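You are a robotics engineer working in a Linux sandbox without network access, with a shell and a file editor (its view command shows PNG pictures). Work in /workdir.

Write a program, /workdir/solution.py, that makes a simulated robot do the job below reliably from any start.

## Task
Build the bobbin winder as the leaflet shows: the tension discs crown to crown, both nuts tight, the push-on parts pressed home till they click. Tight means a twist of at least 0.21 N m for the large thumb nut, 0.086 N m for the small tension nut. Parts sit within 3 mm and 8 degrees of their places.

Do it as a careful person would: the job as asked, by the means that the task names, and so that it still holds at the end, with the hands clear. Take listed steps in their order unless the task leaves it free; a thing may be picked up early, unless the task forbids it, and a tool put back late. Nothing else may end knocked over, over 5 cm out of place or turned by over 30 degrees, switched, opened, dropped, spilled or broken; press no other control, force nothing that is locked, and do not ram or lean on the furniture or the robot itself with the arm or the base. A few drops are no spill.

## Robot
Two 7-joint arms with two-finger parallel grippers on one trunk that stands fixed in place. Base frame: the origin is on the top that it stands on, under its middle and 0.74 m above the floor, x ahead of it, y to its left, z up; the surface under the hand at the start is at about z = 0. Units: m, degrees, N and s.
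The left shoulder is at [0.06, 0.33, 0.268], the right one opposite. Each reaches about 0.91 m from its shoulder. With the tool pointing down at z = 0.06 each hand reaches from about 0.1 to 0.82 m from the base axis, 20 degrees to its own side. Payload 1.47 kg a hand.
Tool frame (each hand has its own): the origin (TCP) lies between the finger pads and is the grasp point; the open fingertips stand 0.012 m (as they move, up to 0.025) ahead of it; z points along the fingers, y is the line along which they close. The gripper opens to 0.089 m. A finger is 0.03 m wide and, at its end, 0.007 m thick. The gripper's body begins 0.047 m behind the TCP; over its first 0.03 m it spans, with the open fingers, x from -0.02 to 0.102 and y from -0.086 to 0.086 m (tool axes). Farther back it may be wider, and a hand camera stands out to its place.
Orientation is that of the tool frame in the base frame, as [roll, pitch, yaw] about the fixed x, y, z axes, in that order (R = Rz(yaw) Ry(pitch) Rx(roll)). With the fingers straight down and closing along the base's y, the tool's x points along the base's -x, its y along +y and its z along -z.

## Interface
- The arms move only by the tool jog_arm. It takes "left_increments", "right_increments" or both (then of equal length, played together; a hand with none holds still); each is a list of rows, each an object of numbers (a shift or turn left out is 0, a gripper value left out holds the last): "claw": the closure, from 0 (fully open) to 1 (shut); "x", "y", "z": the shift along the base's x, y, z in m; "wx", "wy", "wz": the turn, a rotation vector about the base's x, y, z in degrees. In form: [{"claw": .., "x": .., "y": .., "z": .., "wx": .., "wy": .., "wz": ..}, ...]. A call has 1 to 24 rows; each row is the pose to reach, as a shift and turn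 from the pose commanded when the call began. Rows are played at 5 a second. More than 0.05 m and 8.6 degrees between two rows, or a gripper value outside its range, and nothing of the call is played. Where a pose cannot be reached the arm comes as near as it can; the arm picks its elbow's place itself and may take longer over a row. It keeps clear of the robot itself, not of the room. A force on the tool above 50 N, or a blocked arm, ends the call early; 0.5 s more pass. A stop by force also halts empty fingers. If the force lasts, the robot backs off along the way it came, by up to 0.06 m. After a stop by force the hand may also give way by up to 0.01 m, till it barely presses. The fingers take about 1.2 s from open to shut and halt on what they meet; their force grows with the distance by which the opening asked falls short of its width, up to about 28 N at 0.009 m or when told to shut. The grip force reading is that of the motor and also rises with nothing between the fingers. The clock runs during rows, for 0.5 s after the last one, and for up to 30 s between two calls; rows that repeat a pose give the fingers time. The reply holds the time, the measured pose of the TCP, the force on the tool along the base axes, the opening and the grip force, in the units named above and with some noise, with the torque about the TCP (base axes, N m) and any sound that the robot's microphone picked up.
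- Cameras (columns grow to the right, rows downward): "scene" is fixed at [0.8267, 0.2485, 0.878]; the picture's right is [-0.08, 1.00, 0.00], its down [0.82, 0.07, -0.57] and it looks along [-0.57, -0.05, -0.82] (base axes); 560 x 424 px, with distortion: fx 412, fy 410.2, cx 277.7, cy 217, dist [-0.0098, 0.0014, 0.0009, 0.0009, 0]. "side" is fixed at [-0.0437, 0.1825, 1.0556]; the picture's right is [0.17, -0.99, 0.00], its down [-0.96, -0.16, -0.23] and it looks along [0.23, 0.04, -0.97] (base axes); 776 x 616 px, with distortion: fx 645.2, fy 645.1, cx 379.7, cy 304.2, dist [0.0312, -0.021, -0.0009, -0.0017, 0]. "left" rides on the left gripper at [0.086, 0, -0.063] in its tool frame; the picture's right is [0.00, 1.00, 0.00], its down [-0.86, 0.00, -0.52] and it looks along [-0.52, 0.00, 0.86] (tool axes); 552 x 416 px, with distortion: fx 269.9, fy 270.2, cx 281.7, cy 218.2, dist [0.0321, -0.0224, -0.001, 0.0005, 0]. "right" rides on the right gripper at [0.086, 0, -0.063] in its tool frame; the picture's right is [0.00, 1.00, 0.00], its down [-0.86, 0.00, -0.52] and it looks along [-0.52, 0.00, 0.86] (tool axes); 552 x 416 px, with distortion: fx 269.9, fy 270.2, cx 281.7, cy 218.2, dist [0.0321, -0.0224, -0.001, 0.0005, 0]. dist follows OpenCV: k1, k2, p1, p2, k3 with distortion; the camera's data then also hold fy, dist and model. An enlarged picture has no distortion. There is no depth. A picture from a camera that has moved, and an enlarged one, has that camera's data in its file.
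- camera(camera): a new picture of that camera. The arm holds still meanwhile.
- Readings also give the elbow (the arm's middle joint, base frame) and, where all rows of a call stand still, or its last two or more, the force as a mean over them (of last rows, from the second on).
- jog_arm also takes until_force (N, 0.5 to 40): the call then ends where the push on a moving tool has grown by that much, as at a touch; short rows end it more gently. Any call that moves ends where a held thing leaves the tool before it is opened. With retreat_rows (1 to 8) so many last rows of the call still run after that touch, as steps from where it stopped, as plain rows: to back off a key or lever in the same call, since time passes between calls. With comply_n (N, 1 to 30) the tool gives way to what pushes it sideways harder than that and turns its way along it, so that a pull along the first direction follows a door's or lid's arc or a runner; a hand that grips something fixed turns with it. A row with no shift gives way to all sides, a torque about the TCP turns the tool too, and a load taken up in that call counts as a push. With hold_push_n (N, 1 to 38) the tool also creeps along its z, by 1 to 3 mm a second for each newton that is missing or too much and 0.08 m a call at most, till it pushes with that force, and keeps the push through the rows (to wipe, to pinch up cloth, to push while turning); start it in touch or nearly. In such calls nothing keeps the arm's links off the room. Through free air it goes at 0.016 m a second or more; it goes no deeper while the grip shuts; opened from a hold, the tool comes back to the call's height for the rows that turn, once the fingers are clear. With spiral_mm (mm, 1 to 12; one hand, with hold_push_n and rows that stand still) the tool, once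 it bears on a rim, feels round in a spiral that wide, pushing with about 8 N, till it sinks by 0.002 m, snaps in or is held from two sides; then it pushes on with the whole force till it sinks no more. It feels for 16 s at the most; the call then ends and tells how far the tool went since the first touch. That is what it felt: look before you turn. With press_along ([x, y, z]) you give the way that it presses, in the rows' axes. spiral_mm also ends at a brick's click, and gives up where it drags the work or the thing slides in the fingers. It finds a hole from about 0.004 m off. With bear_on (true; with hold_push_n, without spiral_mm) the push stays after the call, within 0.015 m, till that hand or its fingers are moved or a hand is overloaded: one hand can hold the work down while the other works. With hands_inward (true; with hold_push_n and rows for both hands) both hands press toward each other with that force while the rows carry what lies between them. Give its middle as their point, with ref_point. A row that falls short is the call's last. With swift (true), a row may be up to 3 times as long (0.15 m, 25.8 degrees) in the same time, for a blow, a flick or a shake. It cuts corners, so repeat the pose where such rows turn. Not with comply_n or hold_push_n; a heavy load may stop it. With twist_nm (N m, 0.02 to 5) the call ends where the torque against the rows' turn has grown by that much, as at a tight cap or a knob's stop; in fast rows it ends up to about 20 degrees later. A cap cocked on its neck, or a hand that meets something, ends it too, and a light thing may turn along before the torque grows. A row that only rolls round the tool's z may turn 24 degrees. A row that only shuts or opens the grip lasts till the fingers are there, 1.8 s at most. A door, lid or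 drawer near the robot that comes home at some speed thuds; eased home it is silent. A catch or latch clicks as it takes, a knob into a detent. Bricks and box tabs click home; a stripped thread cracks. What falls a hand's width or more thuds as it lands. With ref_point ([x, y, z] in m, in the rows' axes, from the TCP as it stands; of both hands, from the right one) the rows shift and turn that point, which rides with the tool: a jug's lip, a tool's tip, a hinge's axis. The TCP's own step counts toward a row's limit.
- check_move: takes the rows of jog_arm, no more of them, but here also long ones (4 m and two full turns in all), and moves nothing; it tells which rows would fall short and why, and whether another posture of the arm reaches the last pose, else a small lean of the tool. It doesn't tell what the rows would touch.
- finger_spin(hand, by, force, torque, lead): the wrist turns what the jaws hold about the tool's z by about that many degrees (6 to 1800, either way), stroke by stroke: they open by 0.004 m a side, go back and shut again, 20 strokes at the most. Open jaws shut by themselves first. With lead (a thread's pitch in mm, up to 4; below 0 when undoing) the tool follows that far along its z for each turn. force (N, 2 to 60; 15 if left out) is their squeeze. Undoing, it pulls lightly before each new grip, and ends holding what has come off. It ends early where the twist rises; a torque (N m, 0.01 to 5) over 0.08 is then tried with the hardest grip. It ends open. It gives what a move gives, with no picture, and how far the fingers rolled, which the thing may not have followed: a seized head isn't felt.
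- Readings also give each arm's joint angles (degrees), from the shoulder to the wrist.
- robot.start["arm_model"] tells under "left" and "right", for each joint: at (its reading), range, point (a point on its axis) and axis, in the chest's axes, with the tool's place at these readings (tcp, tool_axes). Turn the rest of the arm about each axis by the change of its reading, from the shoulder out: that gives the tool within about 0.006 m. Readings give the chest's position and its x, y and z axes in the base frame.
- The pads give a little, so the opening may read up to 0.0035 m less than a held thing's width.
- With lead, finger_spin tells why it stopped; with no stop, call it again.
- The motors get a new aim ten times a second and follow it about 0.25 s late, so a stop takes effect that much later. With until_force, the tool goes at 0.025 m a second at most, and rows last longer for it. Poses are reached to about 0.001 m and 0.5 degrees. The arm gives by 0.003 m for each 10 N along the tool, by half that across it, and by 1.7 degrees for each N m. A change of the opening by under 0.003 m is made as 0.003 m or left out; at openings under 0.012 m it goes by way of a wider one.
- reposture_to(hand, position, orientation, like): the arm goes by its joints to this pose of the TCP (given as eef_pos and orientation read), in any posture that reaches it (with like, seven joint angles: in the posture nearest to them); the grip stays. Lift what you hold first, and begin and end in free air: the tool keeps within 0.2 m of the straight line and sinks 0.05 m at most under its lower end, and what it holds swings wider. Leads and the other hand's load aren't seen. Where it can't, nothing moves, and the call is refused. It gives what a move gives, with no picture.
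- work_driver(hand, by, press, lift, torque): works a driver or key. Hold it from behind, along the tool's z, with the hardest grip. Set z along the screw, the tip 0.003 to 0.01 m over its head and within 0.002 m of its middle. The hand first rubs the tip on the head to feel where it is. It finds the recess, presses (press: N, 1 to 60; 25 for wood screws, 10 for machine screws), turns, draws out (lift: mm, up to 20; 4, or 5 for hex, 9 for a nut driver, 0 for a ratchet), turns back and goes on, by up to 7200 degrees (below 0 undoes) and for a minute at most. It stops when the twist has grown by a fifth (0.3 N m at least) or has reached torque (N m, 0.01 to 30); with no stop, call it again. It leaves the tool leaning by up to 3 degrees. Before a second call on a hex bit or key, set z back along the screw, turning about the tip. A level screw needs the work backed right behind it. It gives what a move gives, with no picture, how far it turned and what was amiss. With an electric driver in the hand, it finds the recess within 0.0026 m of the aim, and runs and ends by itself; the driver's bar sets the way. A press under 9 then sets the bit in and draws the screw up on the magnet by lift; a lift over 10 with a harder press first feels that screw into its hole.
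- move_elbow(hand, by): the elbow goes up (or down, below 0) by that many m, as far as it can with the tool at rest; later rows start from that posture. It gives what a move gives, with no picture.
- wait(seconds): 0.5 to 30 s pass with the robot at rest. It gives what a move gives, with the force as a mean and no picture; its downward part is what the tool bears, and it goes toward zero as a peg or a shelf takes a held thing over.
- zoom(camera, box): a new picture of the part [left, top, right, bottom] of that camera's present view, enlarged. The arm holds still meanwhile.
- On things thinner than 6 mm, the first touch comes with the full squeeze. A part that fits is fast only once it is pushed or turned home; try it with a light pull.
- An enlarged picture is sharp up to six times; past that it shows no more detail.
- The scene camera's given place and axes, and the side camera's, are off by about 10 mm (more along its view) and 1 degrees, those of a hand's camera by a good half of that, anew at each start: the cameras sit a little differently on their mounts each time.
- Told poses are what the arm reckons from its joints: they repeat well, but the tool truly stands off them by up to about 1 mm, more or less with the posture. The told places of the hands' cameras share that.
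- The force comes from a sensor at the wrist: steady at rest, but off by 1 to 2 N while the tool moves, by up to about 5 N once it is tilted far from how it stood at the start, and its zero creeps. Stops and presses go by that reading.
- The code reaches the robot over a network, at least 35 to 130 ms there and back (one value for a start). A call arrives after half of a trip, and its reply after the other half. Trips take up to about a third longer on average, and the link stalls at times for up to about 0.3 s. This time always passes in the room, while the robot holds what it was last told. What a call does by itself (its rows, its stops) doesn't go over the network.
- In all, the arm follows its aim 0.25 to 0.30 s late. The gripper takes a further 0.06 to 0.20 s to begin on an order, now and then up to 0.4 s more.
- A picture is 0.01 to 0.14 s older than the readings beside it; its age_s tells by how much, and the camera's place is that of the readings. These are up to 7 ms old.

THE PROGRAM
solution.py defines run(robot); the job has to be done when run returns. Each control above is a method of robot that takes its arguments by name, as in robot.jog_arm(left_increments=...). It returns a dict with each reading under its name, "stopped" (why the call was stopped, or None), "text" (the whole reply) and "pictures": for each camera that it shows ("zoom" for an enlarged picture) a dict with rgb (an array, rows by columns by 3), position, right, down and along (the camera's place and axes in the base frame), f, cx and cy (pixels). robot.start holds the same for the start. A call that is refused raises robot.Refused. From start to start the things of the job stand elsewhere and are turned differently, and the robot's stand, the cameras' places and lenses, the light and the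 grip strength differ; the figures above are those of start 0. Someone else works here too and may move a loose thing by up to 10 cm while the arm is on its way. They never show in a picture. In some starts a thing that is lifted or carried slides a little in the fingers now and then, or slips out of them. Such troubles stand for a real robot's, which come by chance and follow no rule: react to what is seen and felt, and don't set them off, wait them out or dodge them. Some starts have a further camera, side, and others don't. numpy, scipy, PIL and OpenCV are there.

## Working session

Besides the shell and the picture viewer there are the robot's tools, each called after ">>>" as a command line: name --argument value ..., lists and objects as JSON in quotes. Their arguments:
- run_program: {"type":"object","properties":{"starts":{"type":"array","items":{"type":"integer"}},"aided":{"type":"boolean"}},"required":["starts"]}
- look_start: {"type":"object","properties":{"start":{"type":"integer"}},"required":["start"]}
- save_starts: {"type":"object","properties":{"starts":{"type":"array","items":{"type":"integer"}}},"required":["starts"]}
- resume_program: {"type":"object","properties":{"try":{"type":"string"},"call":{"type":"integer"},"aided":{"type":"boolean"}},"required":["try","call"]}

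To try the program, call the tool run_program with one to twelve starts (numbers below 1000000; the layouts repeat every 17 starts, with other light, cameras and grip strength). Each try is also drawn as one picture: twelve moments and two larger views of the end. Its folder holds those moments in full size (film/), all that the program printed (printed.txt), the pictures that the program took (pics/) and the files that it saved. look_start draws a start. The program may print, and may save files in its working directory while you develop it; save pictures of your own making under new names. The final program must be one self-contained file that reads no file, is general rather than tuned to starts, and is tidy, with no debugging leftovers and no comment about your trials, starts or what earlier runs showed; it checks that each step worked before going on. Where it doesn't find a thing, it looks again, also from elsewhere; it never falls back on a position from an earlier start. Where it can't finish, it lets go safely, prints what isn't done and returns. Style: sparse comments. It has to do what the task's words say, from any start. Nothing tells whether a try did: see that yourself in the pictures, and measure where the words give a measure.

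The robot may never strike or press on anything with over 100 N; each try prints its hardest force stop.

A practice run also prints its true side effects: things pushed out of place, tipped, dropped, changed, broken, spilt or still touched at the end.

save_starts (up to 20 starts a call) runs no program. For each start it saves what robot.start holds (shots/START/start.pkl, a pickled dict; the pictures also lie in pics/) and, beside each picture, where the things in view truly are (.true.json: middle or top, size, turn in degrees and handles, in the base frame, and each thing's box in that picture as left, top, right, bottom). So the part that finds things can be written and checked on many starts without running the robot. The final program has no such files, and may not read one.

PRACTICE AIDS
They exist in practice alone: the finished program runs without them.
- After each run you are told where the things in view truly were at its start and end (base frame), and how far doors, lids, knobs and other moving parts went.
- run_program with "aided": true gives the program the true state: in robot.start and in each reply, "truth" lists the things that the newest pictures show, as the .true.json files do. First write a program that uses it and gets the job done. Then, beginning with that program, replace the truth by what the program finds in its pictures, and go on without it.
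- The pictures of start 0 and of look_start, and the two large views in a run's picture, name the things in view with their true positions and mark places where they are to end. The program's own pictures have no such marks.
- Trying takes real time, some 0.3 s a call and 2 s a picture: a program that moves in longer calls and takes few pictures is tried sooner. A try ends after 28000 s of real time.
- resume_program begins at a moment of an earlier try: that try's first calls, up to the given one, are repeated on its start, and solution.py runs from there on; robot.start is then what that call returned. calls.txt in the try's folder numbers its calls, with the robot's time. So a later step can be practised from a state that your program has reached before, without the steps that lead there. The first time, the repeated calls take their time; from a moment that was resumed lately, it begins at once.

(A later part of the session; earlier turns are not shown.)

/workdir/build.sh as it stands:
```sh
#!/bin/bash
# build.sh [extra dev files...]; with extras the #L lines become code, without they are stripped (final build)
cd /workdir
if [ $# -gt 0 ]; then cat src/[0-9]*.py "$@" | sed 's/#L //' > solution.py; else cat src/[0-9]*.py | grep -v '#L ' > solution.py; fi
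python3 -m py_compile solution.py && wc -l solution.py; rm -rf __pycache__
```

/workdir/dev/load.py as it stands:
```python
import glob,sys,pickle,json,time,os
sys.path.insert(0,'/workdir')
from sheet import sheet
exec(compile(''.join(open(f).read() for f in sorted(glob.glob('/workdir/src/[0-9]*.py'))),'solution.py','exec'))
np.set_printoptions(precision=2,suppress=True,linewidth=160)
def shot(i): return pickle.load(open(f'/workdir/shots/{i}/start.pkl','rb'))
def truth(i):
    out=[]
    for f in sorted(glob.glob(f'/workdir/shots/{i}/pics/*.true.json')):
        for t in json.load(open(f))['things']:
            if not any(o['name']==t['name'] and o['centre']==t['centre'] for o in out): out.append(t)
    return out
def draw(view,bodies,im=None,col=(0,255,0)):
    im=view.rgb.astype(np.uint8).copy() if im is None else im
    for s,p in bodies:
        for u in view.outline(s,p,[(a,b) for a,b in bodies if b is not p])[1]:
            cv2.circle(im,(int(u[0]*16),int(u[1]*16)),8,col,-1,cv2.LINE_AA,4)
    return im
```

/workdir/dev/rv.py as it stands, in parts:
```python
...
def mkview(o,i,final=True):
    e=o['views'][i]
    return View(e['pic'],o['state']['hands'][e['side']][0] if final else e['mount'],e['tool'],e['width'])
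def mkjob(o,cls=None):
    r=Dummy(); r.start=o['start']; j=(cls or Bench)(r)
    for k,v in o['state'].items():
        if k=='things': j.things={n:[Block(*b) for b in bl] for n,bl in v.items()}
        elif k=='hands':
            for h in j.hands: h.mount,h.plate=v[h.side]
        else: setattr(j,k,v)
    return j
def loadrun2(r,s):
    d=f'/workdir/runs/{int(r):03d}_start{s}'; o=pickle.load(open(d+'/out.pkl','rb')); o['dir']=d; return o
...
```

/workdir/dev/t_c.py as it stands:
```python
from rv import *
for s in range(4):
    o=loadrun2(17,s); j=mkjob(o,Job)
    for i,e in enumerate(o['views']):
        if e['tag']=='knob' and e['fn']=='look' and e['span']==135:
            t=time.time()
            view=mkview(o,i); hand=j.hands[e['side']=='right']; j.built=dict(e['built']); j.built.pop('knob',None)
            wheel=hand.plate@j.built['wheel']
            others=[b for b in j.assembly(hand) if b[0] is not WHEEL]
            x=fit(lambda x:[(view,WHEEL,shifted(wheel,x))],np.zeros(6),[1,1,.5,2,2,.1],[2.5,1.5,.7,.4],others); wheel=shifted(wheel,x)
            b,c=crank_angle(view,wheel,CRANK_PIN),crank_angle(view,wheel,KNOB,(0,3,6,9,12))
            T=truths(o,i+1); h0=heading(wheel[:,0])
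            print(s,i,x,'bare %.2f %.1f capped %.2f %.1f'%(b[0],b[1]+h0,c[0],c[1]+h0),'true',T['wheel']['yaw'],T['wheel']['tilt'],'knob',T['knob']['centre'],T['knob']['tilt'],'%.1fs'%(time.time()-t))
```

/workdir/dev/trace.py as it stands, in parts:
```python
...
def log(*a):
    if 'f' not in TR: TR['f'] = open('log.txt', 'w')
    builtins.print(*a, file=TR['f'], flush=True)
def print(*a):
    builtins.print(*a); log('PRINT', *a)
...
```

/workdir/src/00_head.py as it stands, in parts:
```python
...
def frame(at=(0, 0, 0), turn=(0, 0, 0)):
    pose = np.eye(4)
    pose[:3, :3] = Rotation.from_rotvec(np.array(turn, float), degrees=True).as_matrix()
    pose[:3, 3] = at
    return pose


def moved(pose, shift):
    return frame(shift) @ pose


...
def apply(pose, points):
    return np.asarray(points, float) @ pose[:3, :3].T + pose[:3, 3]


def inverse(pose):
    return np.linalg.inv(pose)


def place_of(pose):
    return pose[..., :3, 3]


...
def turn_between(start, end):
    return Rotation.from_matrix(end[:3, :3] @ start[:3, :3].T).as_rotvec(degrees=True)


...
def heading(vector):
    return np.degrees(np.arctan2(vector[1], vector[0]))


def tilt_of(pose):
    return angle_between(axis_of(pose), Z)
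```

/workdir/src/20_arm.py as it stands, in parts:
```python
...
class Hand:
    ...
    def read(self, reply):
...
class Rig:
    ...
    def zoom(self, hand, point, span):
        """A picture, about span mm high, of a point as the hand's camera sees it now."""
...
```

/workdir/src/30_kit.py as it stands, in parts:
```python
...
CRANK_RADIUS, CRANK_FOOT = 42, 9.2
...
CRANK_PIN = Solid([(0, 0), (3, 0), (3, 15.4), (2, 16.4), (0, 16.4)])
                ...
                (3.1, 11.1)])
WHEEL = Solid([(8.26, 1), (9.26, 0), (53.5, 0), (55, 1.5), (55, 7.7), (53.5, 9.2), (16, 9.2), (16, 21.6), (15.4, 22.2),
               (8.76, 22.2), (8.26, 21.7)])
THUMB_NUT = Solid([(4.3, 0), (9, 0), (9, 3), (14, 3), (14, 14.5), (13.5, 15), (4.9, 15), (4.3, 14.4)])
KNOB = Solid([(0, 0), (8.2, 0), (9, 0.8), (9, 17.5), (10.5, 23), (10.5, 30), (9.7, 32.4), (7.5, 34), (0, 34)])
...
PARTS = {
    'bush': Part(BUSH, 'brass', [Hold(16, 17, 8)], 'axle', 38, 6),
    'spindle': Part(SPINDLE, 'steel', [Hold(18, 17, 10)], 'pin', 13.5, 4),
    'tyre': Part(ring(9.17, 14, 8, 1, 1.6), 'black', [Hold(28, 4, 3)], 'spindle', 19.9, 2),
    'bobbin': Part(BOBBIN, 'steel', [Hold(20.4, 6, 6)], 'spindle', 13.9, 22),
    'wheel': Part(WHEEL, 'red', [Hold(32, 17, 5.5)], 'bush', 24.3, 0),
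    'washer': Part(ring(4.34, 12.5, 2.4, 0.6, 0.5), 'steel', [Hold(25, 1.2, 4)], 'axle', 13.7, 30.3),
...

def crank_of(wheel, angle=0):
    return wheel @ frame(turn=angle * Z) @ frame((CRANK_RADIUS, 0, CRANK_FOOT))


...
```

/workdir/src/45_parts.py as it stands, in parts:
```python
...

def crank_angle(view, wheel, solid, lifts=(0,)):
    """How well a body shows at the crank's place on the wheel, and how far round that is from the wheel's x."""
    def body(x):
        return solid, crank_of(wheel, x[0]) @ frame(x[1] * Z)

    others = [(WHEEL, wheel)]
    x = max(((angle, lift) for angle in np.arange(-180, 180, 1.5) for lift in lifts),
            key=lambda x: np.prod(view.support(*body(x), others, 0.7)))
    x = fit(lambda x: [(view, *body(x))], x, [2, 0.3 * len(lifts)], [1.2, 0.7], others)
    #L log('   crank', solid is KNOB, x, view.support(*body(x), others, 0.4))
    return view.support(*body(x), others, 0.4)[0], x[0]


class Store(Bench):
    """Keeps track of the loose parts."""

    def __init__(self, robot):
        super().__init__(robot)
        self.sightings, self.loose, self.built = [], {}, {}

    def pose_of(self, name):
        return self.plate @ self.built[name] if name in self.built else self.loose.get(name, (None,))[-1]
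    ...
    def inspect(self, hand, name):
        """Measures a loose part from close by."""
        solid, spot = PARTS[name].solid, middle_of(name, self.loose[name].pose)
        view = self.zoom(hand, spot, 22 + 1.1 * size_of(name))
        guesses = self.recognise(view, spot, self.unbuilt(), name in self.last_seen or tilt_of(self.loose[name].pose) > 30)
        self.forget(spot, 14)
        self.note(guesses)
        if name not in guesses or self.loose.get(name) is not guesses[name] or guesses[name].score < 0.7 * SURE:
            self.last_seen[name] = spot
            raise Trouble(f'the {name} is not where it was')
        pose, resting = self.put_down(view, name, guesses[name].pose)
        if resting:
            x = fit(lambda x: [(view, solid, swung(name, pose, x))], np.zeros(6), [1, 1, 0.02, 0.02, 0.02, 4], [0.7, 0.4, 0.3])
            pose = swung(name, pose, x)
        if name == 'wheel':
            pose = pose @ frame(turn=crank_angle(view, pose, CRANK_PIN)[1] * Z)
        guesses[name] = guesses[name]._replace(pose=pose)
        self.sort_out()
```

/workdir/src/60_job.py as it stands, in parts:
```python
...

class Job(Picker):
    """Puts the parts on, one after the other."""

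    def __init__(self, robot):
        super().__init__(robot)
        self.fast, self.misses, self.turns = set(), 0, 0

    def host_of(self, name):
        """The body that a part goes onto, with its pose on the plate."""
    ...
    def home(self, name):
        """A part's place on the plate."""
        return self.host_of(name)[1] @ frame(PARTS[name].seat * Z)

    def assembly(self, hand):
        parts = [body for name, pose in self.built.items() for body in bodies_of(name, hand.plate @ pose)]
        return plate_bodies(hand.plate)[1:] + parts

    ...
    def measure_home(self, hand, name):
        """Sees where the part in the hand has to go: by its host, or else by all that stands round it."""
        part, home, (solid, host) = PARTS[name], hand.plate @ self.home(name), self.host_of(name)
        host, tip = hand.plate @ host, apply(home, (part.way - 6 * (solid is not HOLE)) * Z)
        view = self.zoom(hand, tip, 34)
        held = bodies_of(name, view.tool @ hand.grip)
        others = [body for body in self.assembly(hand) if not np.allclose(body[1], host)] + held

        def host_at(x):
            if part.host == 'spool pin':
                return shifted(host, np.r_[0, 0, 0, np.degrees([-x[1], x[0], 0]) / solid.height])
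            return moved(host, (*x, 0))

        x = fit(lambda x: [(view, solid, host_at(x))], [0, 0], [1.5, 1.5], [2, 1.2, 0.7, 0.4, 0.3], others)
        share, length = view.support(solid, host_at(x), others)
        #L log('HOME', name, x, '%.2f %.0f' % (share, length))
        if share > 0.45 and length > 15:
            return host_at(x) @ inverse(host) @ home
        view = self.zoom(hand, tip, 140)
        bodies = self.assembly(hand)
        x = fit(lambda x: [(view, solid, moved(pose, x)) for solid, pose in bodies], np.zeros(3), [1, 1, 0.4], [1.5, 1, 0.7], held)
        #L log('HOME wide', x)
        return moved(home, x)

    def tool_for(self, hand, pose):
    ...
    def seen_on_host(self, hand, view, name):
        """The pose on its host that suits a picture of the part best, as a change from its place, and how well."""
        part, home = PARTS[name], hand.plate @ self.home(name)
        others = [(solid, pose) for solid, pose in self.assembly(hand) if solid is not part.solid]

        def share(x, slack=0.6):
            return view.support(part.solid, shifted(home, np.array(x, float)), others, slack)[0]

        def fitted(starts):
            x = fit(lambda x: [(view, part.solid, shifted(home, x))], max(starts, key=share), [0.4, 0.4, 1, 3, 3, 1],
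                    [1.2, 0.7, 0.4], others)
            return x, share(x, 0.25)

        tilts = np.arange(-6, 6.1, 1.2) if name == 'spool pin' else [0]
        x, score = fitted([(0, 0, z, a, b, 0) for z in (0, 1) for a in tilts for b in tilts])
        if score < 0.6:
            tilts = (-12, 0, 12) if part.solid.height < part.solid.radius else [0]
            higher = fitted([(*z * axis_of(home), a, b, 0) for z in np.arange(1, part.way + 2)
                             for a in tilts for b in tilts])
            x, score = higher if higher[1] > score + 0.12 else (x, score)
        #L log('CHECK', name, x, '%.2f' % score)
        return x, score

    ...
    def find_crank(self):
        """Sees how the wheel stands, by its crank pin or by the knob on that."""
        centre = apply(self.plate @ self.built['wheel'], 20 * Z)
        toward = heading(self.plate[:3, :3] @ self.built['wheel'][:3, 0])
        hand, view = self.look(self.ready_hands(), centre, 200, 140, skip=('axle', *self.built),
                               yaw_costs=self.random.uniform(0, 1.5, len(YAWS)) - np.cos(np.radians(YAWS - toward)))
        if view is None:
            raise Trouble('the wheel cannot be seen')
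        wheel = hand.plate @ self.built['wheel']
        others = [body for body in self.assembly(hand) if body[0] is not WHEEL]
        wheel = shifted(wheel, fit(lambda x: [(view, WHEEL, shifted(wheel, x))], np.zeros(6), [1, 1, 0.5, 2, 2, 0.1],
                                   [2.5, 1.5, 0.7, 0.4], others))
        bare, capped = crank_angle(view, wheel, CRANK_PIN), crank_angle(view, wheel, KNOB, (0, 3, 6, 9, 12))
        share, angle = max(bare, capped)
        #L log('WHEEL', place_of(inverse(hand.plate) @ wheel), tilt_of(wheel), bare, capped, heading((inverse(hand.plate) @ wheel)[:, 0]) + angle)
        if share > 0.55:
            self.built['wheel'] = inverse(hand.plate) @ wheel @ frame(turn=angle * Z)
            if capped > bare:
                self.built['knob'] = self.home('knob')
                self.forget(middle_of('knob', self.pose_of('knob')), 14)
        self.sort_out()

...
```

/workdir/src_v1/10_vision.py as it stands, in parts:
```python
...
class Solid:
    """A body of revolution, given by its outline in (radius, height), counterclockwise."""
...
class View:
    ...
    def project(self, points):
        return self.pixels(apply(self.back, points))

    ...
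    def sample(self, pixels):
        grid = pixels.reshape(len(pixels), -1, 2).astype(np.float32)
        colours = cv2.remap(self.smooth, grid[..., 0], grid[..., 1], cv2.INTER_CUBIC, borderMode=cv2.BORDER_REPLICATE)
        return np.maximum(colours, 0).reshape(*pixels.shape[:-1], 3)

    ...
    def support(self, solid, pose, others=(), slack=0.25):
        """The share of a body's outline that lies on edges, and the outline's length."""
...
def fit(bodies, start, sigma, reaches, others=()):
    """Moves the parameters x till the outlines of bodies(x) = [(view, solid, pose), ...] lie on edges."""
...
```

View /workdir/v/a.png

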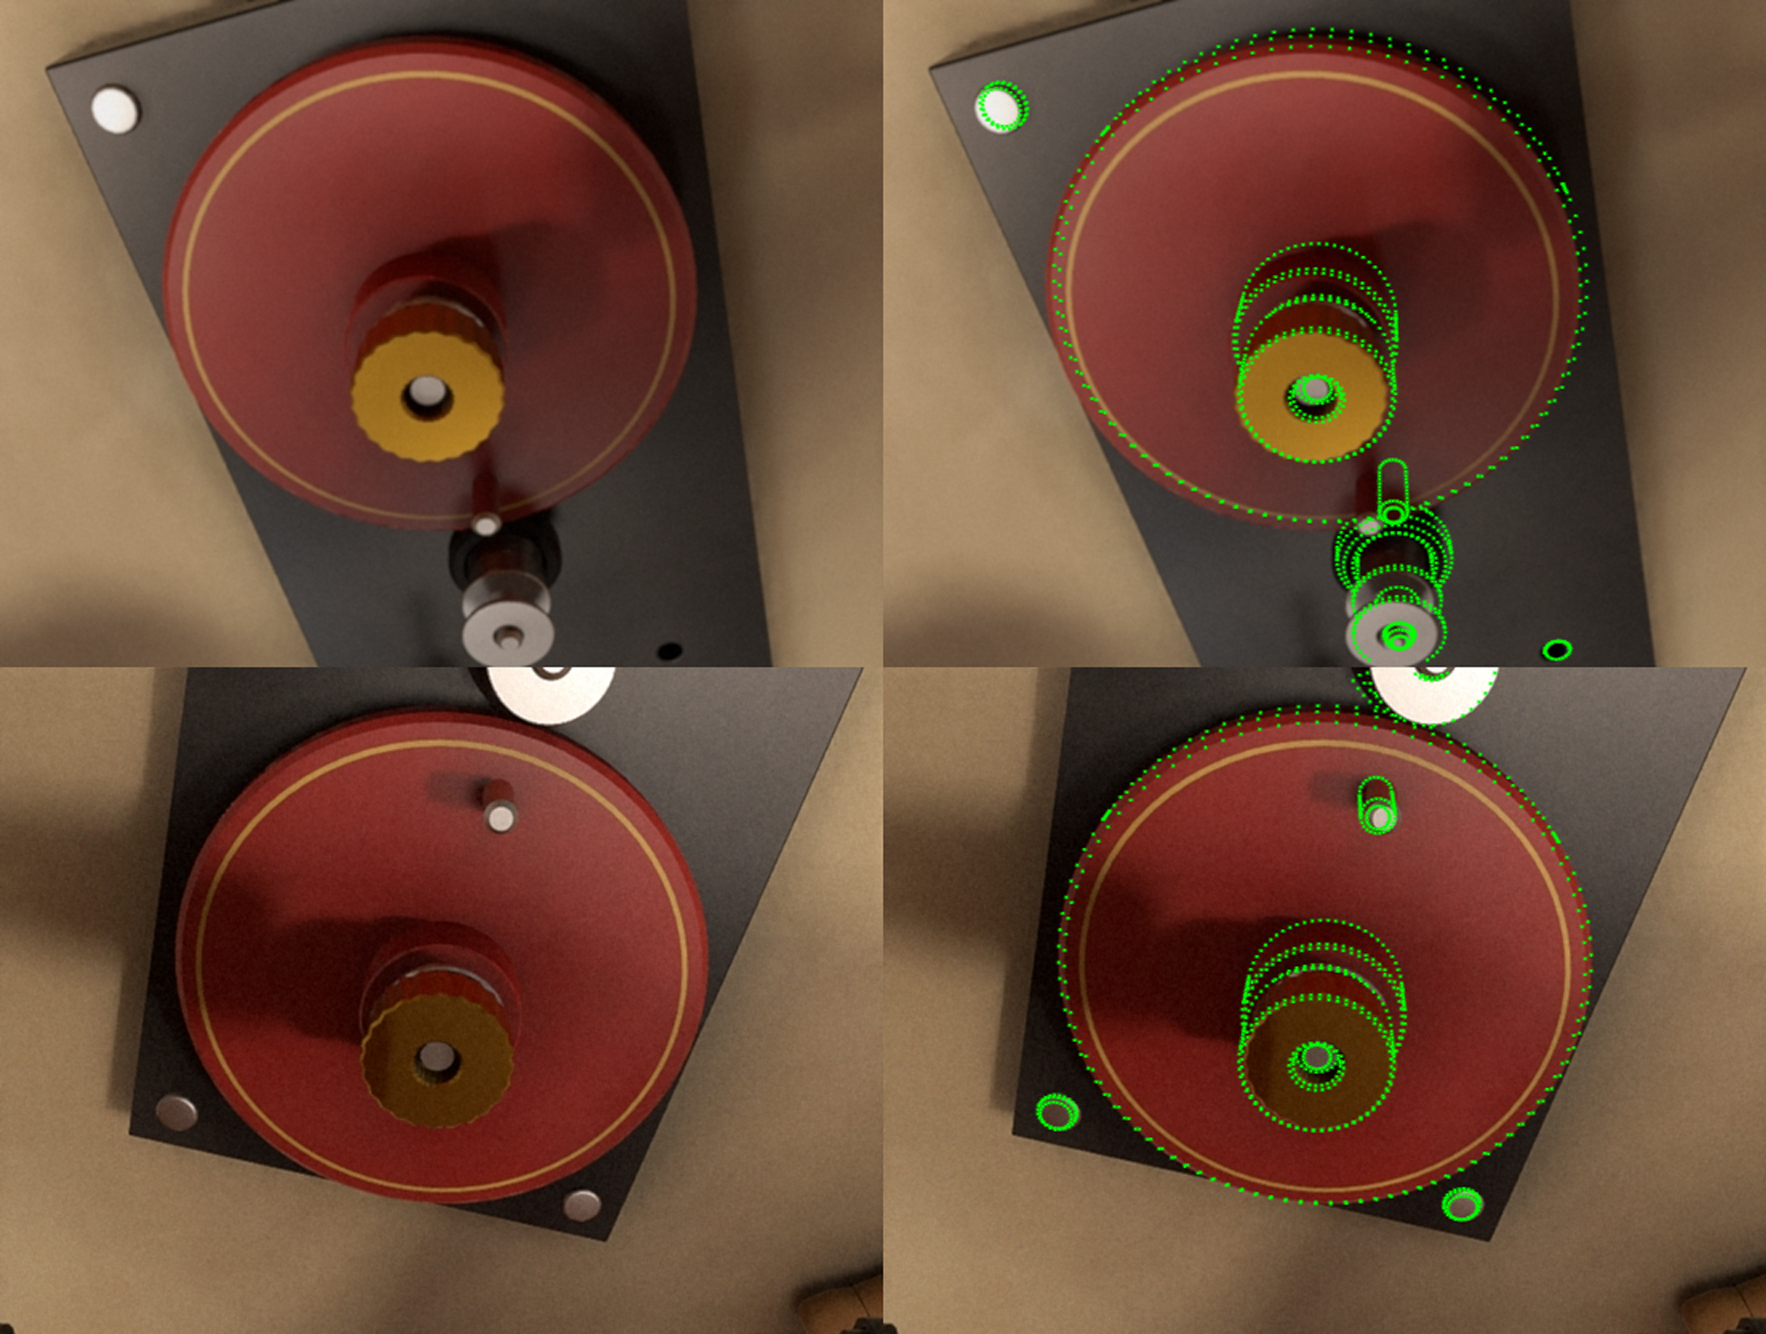

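```bash
cd /workdir/dev && cat > t_ring.py <<'EOF'
from rv import *
for s,i in ((0,90),(1,78),(2,116),(3,89)):
    o=loadrun2(17,s); v=mkview(o,i); e=o['views'][i+1]
    W=e['tool']@e['grip']; W=frame((*place_of(W)[:2],0))
    W=moved(W,fit(lambda x:[(v,WHEEL,moved(W,x))],[0,0,0],[2,2,0.05],[2,1.2,.7,.4]))
    rs=np.arange(47,55.6,.25); a=np.radians(np.arange(0,360,3))
    pts=apply(W,np.multiply.outer(rs,np.c_[np.cos(a),np.sin(a),0*a])+9.2*Z)
    c=np.median(v.sample(v.project(pts))[...,1],1)
    print(' '.join('%.2f:%d'%x for x in zip(rs,c) if 48<x[0]<52.6))
EOF
python3 t_ring.py
```

```text
48.25:22 48.50:22 48.75:22 49.00:24 49.25:31 49.50:41 49.75:60 50.00:77 50.25:77 50.50:70 50.75:51 51.00:35 51.25:27 51.50:25 51.75:24 52.00:24 52.25:22 52.50:22
48.25:17 48.50:18 48.75:19 49.00:24 49.25:33 49.50:43 49.75:54 50.00:62 50.25:58 50.50:52 50.75:41 51.00:30 51.25:25 51.50:23 51.75:22 52.00:19 52.25:19 52.50:18
48.25:55 48.50:55 48.75:57 49.00:59 49.25:70 49.50:86 49.75:100 50.00:105 50.25:104 50.50:100 50.75:95 51.00:84 51.25:75 51.50:67 51.75:61 52.00:56 52.25:54 52.50:52
48.25:18 48.50:18 48.75:19 49.00:21 49.25:26 49.50:37 49.75:51 50.00:60 50.25:60 50.50:54 50.75:50 51.00:43 51.25:34 51.50:27 51.75:22 52.00:21 52.25:20 52.50:19
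```

```bash
cd /workdir && python3 - <<'EOF'
def sub(path, old, new):
    s=open(path).read(); assert s.count(old)==1, (path, old, s.count(old))
    open(path,'w').write(s.replace(old,new))
sub('src/30_kit.py','''WHEEL = Solid([(8.26, 1), (9.26, 0), (53.5, 0), (55, 1.5), (55, 7.7), (53.5, 9.2), (16, 9.2), (16, 21.6), (15.4, 22.2),
               (8.76, 22.2), (8.26, 21.7)])''','''WHEEL = Solid([(8.26, 1), (9.26, 0), (53.5, 0), (55, 1.5), (55, 7.7), (53.5, 9.2), (50.8, 9.2), (50.75, 9.15),
               (49.6, 9.15), (49.55, 9.2), (16, 9.2), (16, 21.6), (15.4, 22.2), (8.76, 22.2), (8.26, 21.7)])''')
s=open('src/45_parts.py').read()
a=s.index('def crank_angle('); b=s.index('class Store(')
s=s[:a]+'''def find_on_crank(view, wheel, solid, lifts=(0,)):
    """How well a body shows at the crank's place on the wheel, and the wheel's pose that puts the crank there."""
    def turned(x):
        return wheel @ frame(turn=x[0] * Z) @ frame(x[1] * X)

    def body(x):
        return solid, crank_of(turned(x)) @ frame(x[2] * Z)

    others = [(WHEEL, wheel)]
    rough = sorted(((angle, 0, lift) for angle in np.arange(-180, 180, 1.5) for lift in lifts),
                   key=lambda x: -np.prod(view.support(*body(x), others, 0.9)))
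    fine = [fit(lambda x: [(view, *body(x))], x, [2, 0.7, 0.3 * len(lifts)], [1.5, 1, 0.6], others) for x in rough[:6]]
    x = max(fine, key=lambda x: view.support(*body(x), others, 0.35)[0])
    #L log('   crank', solid is KNOB, x, view.support(*body(x), others, 0.35))
    return view.support(*body(x), others, 0.35)[0], turned(x)


'''+s[b:]
s=s.replace("            pose = pose @ frame(turn=crank_angle(view, pose, CRANK_PIN)[1] * Z)\n","            pose = frame(place_of(pose), turn_between(np.eye(4), find_on_crank(view, pose, CRANK_PIN)[1]))\n")
open('src/45_parts.py','w').write(s)
sub('src/30_kit.py','''def crank_of(wheel, angle=0):
    return wheel @ frame(turn=angle * Z) @ frame((CRANK_RADIUS, 0, CRANK_FOOT))''','''def crank_of(wheel):
    return wheel @ frame((CRANK_RADIUS, 0, CRANK_FOOT))''')
s=open('src/60_job.py').read()
a=s.index('        bare, capped = crank_angle'); b=s.index("                self.built['knob'] = self.home('knob')")
s=s[:a]+'''        bare, capped = find_on_crank(view, wheel, CRANK_PIN), find_on_crank(view, wheel, KNOB, (0, 3, 6, 9, 12))
        share, wheel = max(bare, capped, key=lambda found: found[0])
        #L log('WHEEL', place_of(inverse(hand.plate) @ wheel), 'tilt %.1f bare %.2f capped %.2f angle %.1f' % (tilt_of(wheel), bare[0], capped[0], heading((inverse(hand.plate) @ wheel)[:, 0])))
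        if share > 0.55:
            self.built['wheel'] = inverse(hand.plate) @ wheel
            if capped[0] > bare[0]:
'''+s[b:]
open('src/60_job.py','w').write(s)
EOF
cd dev; sed -i "s/b,c=crank_angle(view,wheel,CRANK_PIN),crank_angle(view,wheel,KNOB,(0,3,6,9,12))/b,c=find_on_crank(view,wheel,CRANK_PIN),find_on_crank(view,wheel,KNOB,(0,3,6,9,12))/; s/(b\[0\],b\[1\]+h0,c\[0\],c\[1\]+h0)/(b[0],heading(b[1][:,0]),c[0],heading(c[1][:,0])),'r %.1f'%norm(place_of(b[1]-wheel)),'%.2f'%view.support(WHEEL,wheel,others)[0]/" t_c.py; python3 t_c.py
```

```text
0 106 [ 0.2   0.01  0.23 -0.08 -0.04  0.  ] bare 0.90 -123.5 capped 0.37 -105.9 r 0.1 0.93 true -124.0 0 knob [0.495, 0.156, 0.01] 86 1.9s
0 116 [ 0.29  0.31  0.84  2.21 -1.39 -0.  ] bare 0.49 -122.6 capped 0.32 -115.0 r 0.0 0.92 true -123.0 3 knob [0.344, 0.174, 0.054] 36 1.8s
1 96 [-1.    0.22  0.31 -0.25 -0.14 -0.  ] bare 0.78 -134.8 capped 0.26 -105.0 r 0.1 0.89 true -135.0 0 knob [0.324, 0.49, 0.01] 86 1.7s
1 106 [-0.84  0.93  0.21 -0.16 -0.13 -0.  ] bare 0.74 -130.8 capped 0.35 -109.6 r 0.1 0.88 true -131.0 0 knob [0.24, 0.195, 0.01] 86 1.7s
1 132 [-0.83  0.54  0.14  0.28 -0.18  0.  ] bare 0.87 -134.5 capped 0.43 -115.8 r 0.2 0.85 true -134.0 0 knob [0.369, 0.175, 0.038] 86 1.7s
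1 154 [-0.95  0.32  0.18 -0.19 -0.11 -0.  ] bare 0.31 -115.7 capped 0.28 -109.9 r 0.0 0.86 true -136.0 0 knob [0.343, 0.177, 0.054] 39 1.7s
2 135 [-1.73  1.01  0.52 -0.93 -0.01 -0.  ] bare 0.83 -133.1 capped 0.40 -124.3 r 0.2 0.90 true -132.0 1 knob [0.458, 0.26, 0.01] 86 1.7s
2 145 [-1.36  1.3   0.92  1.96 -1.18  0.  ] bare 0.37 -131.7 capped 0.25 -131.0 r 0.0 0.83 true -131.0 3 knob [0.341, 0.18, 0.053] 37 1.7s
3 105 [-1.1   0.25  0.29 -0.03  0.09 -0.  ] bare 0.84 -89.9 capped 0.33 -28.4 r 0.1 0.92 true -90.0 0 knob [0.174, 0.341, 0.01] 86 1.7s
3 115 [-0.88  0.27  0.83  2.61 -0.12  0.  ] bare 0.36 -56.6 capped 0.78 -91.0 r 0.4 0.83 true -90.0 3 knob [0.315, 0.227, 0.045] 3 1.7s
3 144 [-0.99  0.3   0.32  2.57 -0.33 -0.  ] bare 0.87 -89.5 capped 0.38 -58.3 r 0.1 0.69 true -90.0 3 knob [0.337, 0.232, 0.044] 3 1.8s
3 164 [-1.08  0.01  0.95  2.5  -0.24  0.  ] bare 0.34 -77.7 capped 0.80 -90.1 r 0.5 0.90 true -90.0 3 knob [0.314, 0.227, 0.045] 3 1.8s
```

```bash
cd /workdir && python3 - <<'EOF'
def sub(path, old, new):
    s=open(path).read(); assert s.count(old)==1, (path, old, s.count(old))
    open(path,'w').write(s.replace(old,new))
J='src/60_job.py'
sub(J,'''        view = self.zoom(hand, tip, 140)
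        bodies = self.assembly(hand)
        x = fit(lambda x: [(view, solid, moved(pose, x)) for solid, pose in bodies], np.zeros(3), [1, 1, 0.4], [1.5, 1, 0.7], held)
        #L log('HOME wide', x)
        return moved(home, x)
''','''        return moved(home, common_shift(self.zoom(hand, tip, 140), self.assembly(hand), held))
''')
sub(J,'''class Job(Picker):''','''def common_shift(view, bodies, hiding):
    """How far from their reckoned places the picture shows these bodies, all together."""
    x = fit(lambda x: [(view, solid, moved(pose, x)) for solid, pose in bodies], np.zeros(3), [1, 1, 0.4],
            [2, 1.2, 0.7, 0.5], hiding)
    #L log('   common shift', x)
    return x


class Job(Picker):''')
sub(J,'''        others = [(solid, pose) for solid, pose in self.assembly(hand) if solid is not part.solid]

        def share(x, slack=0.6):''','''        others = [(solid, pose) for solid, pose in self.assembly(hand) if solid is not part.solid]
        shift = common_shift(view, others, [(part.solid, home)])
        home, others = moved(home, shift), [(solid, moved(pose, shift)) for solid, pose in others]

        def share(x, slack=0.6):''')
sub(J,'''            self.built['wheel'] = inverse(hand.plate) @ wheel
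''','''            self.built['wheel'] = moved(inverse(hand.plate), -common_shift(view, others, [(WHEEL, wheel)]) @ hand.plate[:3, :3]) @ wheel
''')
sub(J,'''        others = [body for body in self.assembly(hand) if body[0] is not WHEEL]
''','''        others = [body for body in self.assembly(hand) if body[0] not in (WHEEL, CRANK_PIN, KNOB)]
''')
EOF
cd dev && cat > t_chk.py <<'EOF'
from rv import *
import builtins
run=sys.argv[1]
for s in map(int,sys.argv[2:]):
    o=loadrun2(run,s); j=mkjob(o,Job)
    for i,e in enumerate(o['views']):
        if e['fn']=='check_seat' and e['tag']!='knob':
            view=mkview(o,i); hand=j.hands[e['side']=='right']; j.built=dict(e['built']); name=e['tag']
            others=[b for b in j.assembly(hand) if b[0] is not PARTS[name].solid]
            sh=common_shift(view,others,[(PARTS[name].solid,hand.plate@j.home(name))])
            x,sc=j.seen_on_host(hand,view,name)
            print(s,i,name,sh,x,'%.2f'%sc)
EOF
python3 t_chk.py 17 0 1 2 3; grep -h CHECK ../runs/017_start2/log.txt | head -9
```

```text
0 73 bush [ 0.05 -0.29 -0.09] [ 0.11 -0.33 -0.   -0.16  0.4   0.  ] 0.98
0 78 spindle [-0.07 -0.49  0.  ] [-0.01  0.52  0.25 -0.13  0.09  0.  ] 0.77
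0 83 tyre [-0.17  0.16  0.02] [ 0.02  0.04  0.12 -0.28  0.15 -0.  ] 0.83
0 88 bobbin [-0.15  0.03  0.07] [-0.23 -0.18 -0.29 -0.14 -0.2  -0.  ] 0.90
0 95 wheel [ 0.39 -0.53  0.21] [-0.11  0.29  0.35 -0.13  0.1   0.04] 0.86
0 100 washer [ 0.29 -0.09  0.66] [ 0.3  -0.48 -0.12 -0.77  3.05 -0.  ] 0.88
0 105 large nut [-0.35 -0.16  0.42] [ 0.25 -0.13 -1.28  0.56 -0.8  -0.01] 0.72
1 60 bush [-0.38  0.27 -0.17] [ 0.22  0.15  0.15 -0.39 -0.21 -0.  ] 0.82
1 65 spindle [-0.11  0.34 -0.03] [ 0.07 -0.22 -0.03 -0.17 -0.06  0.  ] 0.79
1 70 tyre [-0.48  0.35 -0.09] [-0.34  0.04  1.03 -0.13 -0.07  0.  ] 0.82
1 71 tyre [-0.34  0.38 -0.06] [ 0.01 -0.03  0.01 -0.21  0.16 -0.  ] 0.74
1 76 bobbin [-0.25  0.75 -0.06] [-0.07  0.11 -0.48 -0.05 -0.24  0.  ] 0.88
1 83 wheel [-0.74  0.61 -0.31] [-0.15 -0.53  0.71  0.11 -0.11 -0.  ] 0.87
1 90 washer [-1.07  0.05  0.23] [ 0.09  0.15 -0.38  0.1   1.31 -0.  ] 0.46
1 95 large nut [-0.74  0.13  0.3 ] [ 0.27  0.35 -1.43 -1.33 -0.59 -0.01] 0.79
2 80 bush [-0.93  0.42 -0.08] [-0.38 -0.27 -0.39  0.19  0.39 -0.  ] 0.90
2 97 spindle [-0.1  -0.14 -0.03] [-0.01  0.18  0.54  0.13  0.16  0.  ] 0.79
2 102 tyre [-0.41  0.2  -0.  ] [-0.29  0.21  1.32  0.12 -0.43 -0.  ] 0.80
2 103 tyre [ 0.26 -0.35  0.24] [-0.07 -0.03  0.07 -0.05  0.01 -0.  ] 0.78
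2 108 bobbin [-0.03  0.2   0.13] [-0.27 -0.02 -0.18 -2.3   1.49 -0.  ] 0.85
2 121 wheel [-0.91  0.6   0.02] [-0.44  0.43  0.69 -0.93  0.26  0.  ] 0.89
2 129 washer [-1.04  0.64  0.13] [ 0.07  0.03 -0.27 -0.15  0.28  0.  ] 0.87
2 134 large nut [-1.58  1.01  0.21] [ 0.16  0.09 -0.3   1.11  1.75 -0.  ] 0.55
3 65 bush [-0.33 -0.4  -0.12] [-0.   -0.08 -0.05 -0.48  0.32  0.  ] 0.93
3 71 spindle [-0.04  0.05 -0.01] [-0.25 -0.22  0.12 -0.17  0.04  0.  ] 0.81
3 76 tyre [-0.28  0.17  0.04] [-0.02 -0.    0.08 -0.2   0.   -0.  ] 0.90
3 81 bobbin [-0.35  0.01  0.04] [ 0.08 -0.08 -0.1   0.01 -0.   -0.  ] 0.88
3 94 wheel [-0.48 -0.58 -0.09] [-0.49  0.5   0.58 -0.12  0.12  0.01] 0.91
3 99 washer [-0.83  0.27  0.5 ] [ 0.03 -0.42 -0.75 -1.31  2.4  -0.  ] 0.89
3 104 large nut [-0.99  0.22  0.53] [ 0.25 -0.16 -1.66 -0.85  0.82 -0.01] 0.81
CHECK bush [-0.58 -0.41 -0.02 -0.58 -0.86 -0.  ] 0.80
CHECK spindle [-0.08  0.08  0.45  0.15  0.14  0.  ] 0.79
CHECK tyre [-0.3   0.5   0.3  -1.32 -0.2   0.  ] 0.70
CHECK tyre [ 0.18 -0.34  0.24  0.1   0.18 -0.  ] 0.78
CHECK bobbin [-0.37  0.06  0.16 -2.39  1.5  -0.  ] 0.83
CHECK wheel [-0.4   0.05  1.   -0.2   1.5   0.  ] 0.42
CHECK wheel [-1.1   0.63  0.81 -1.35  0.15  0.01] 0.86
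CHECK washer [-0.26  0.63  0.85 -0.23 -0.46  0.  ] 0.82
CHECK large nut [-0.05  0.17 -0.11 -1.06 -1.94  0.  ] 0.71
```

```bash
cd /workdir && sed -i "s/'bush', 24.3, 0),/'bush', 23.9, 0.4),/" src/30_kit.py && ./build.sh dev/trace.py
```

```text
2039 solution.py
```

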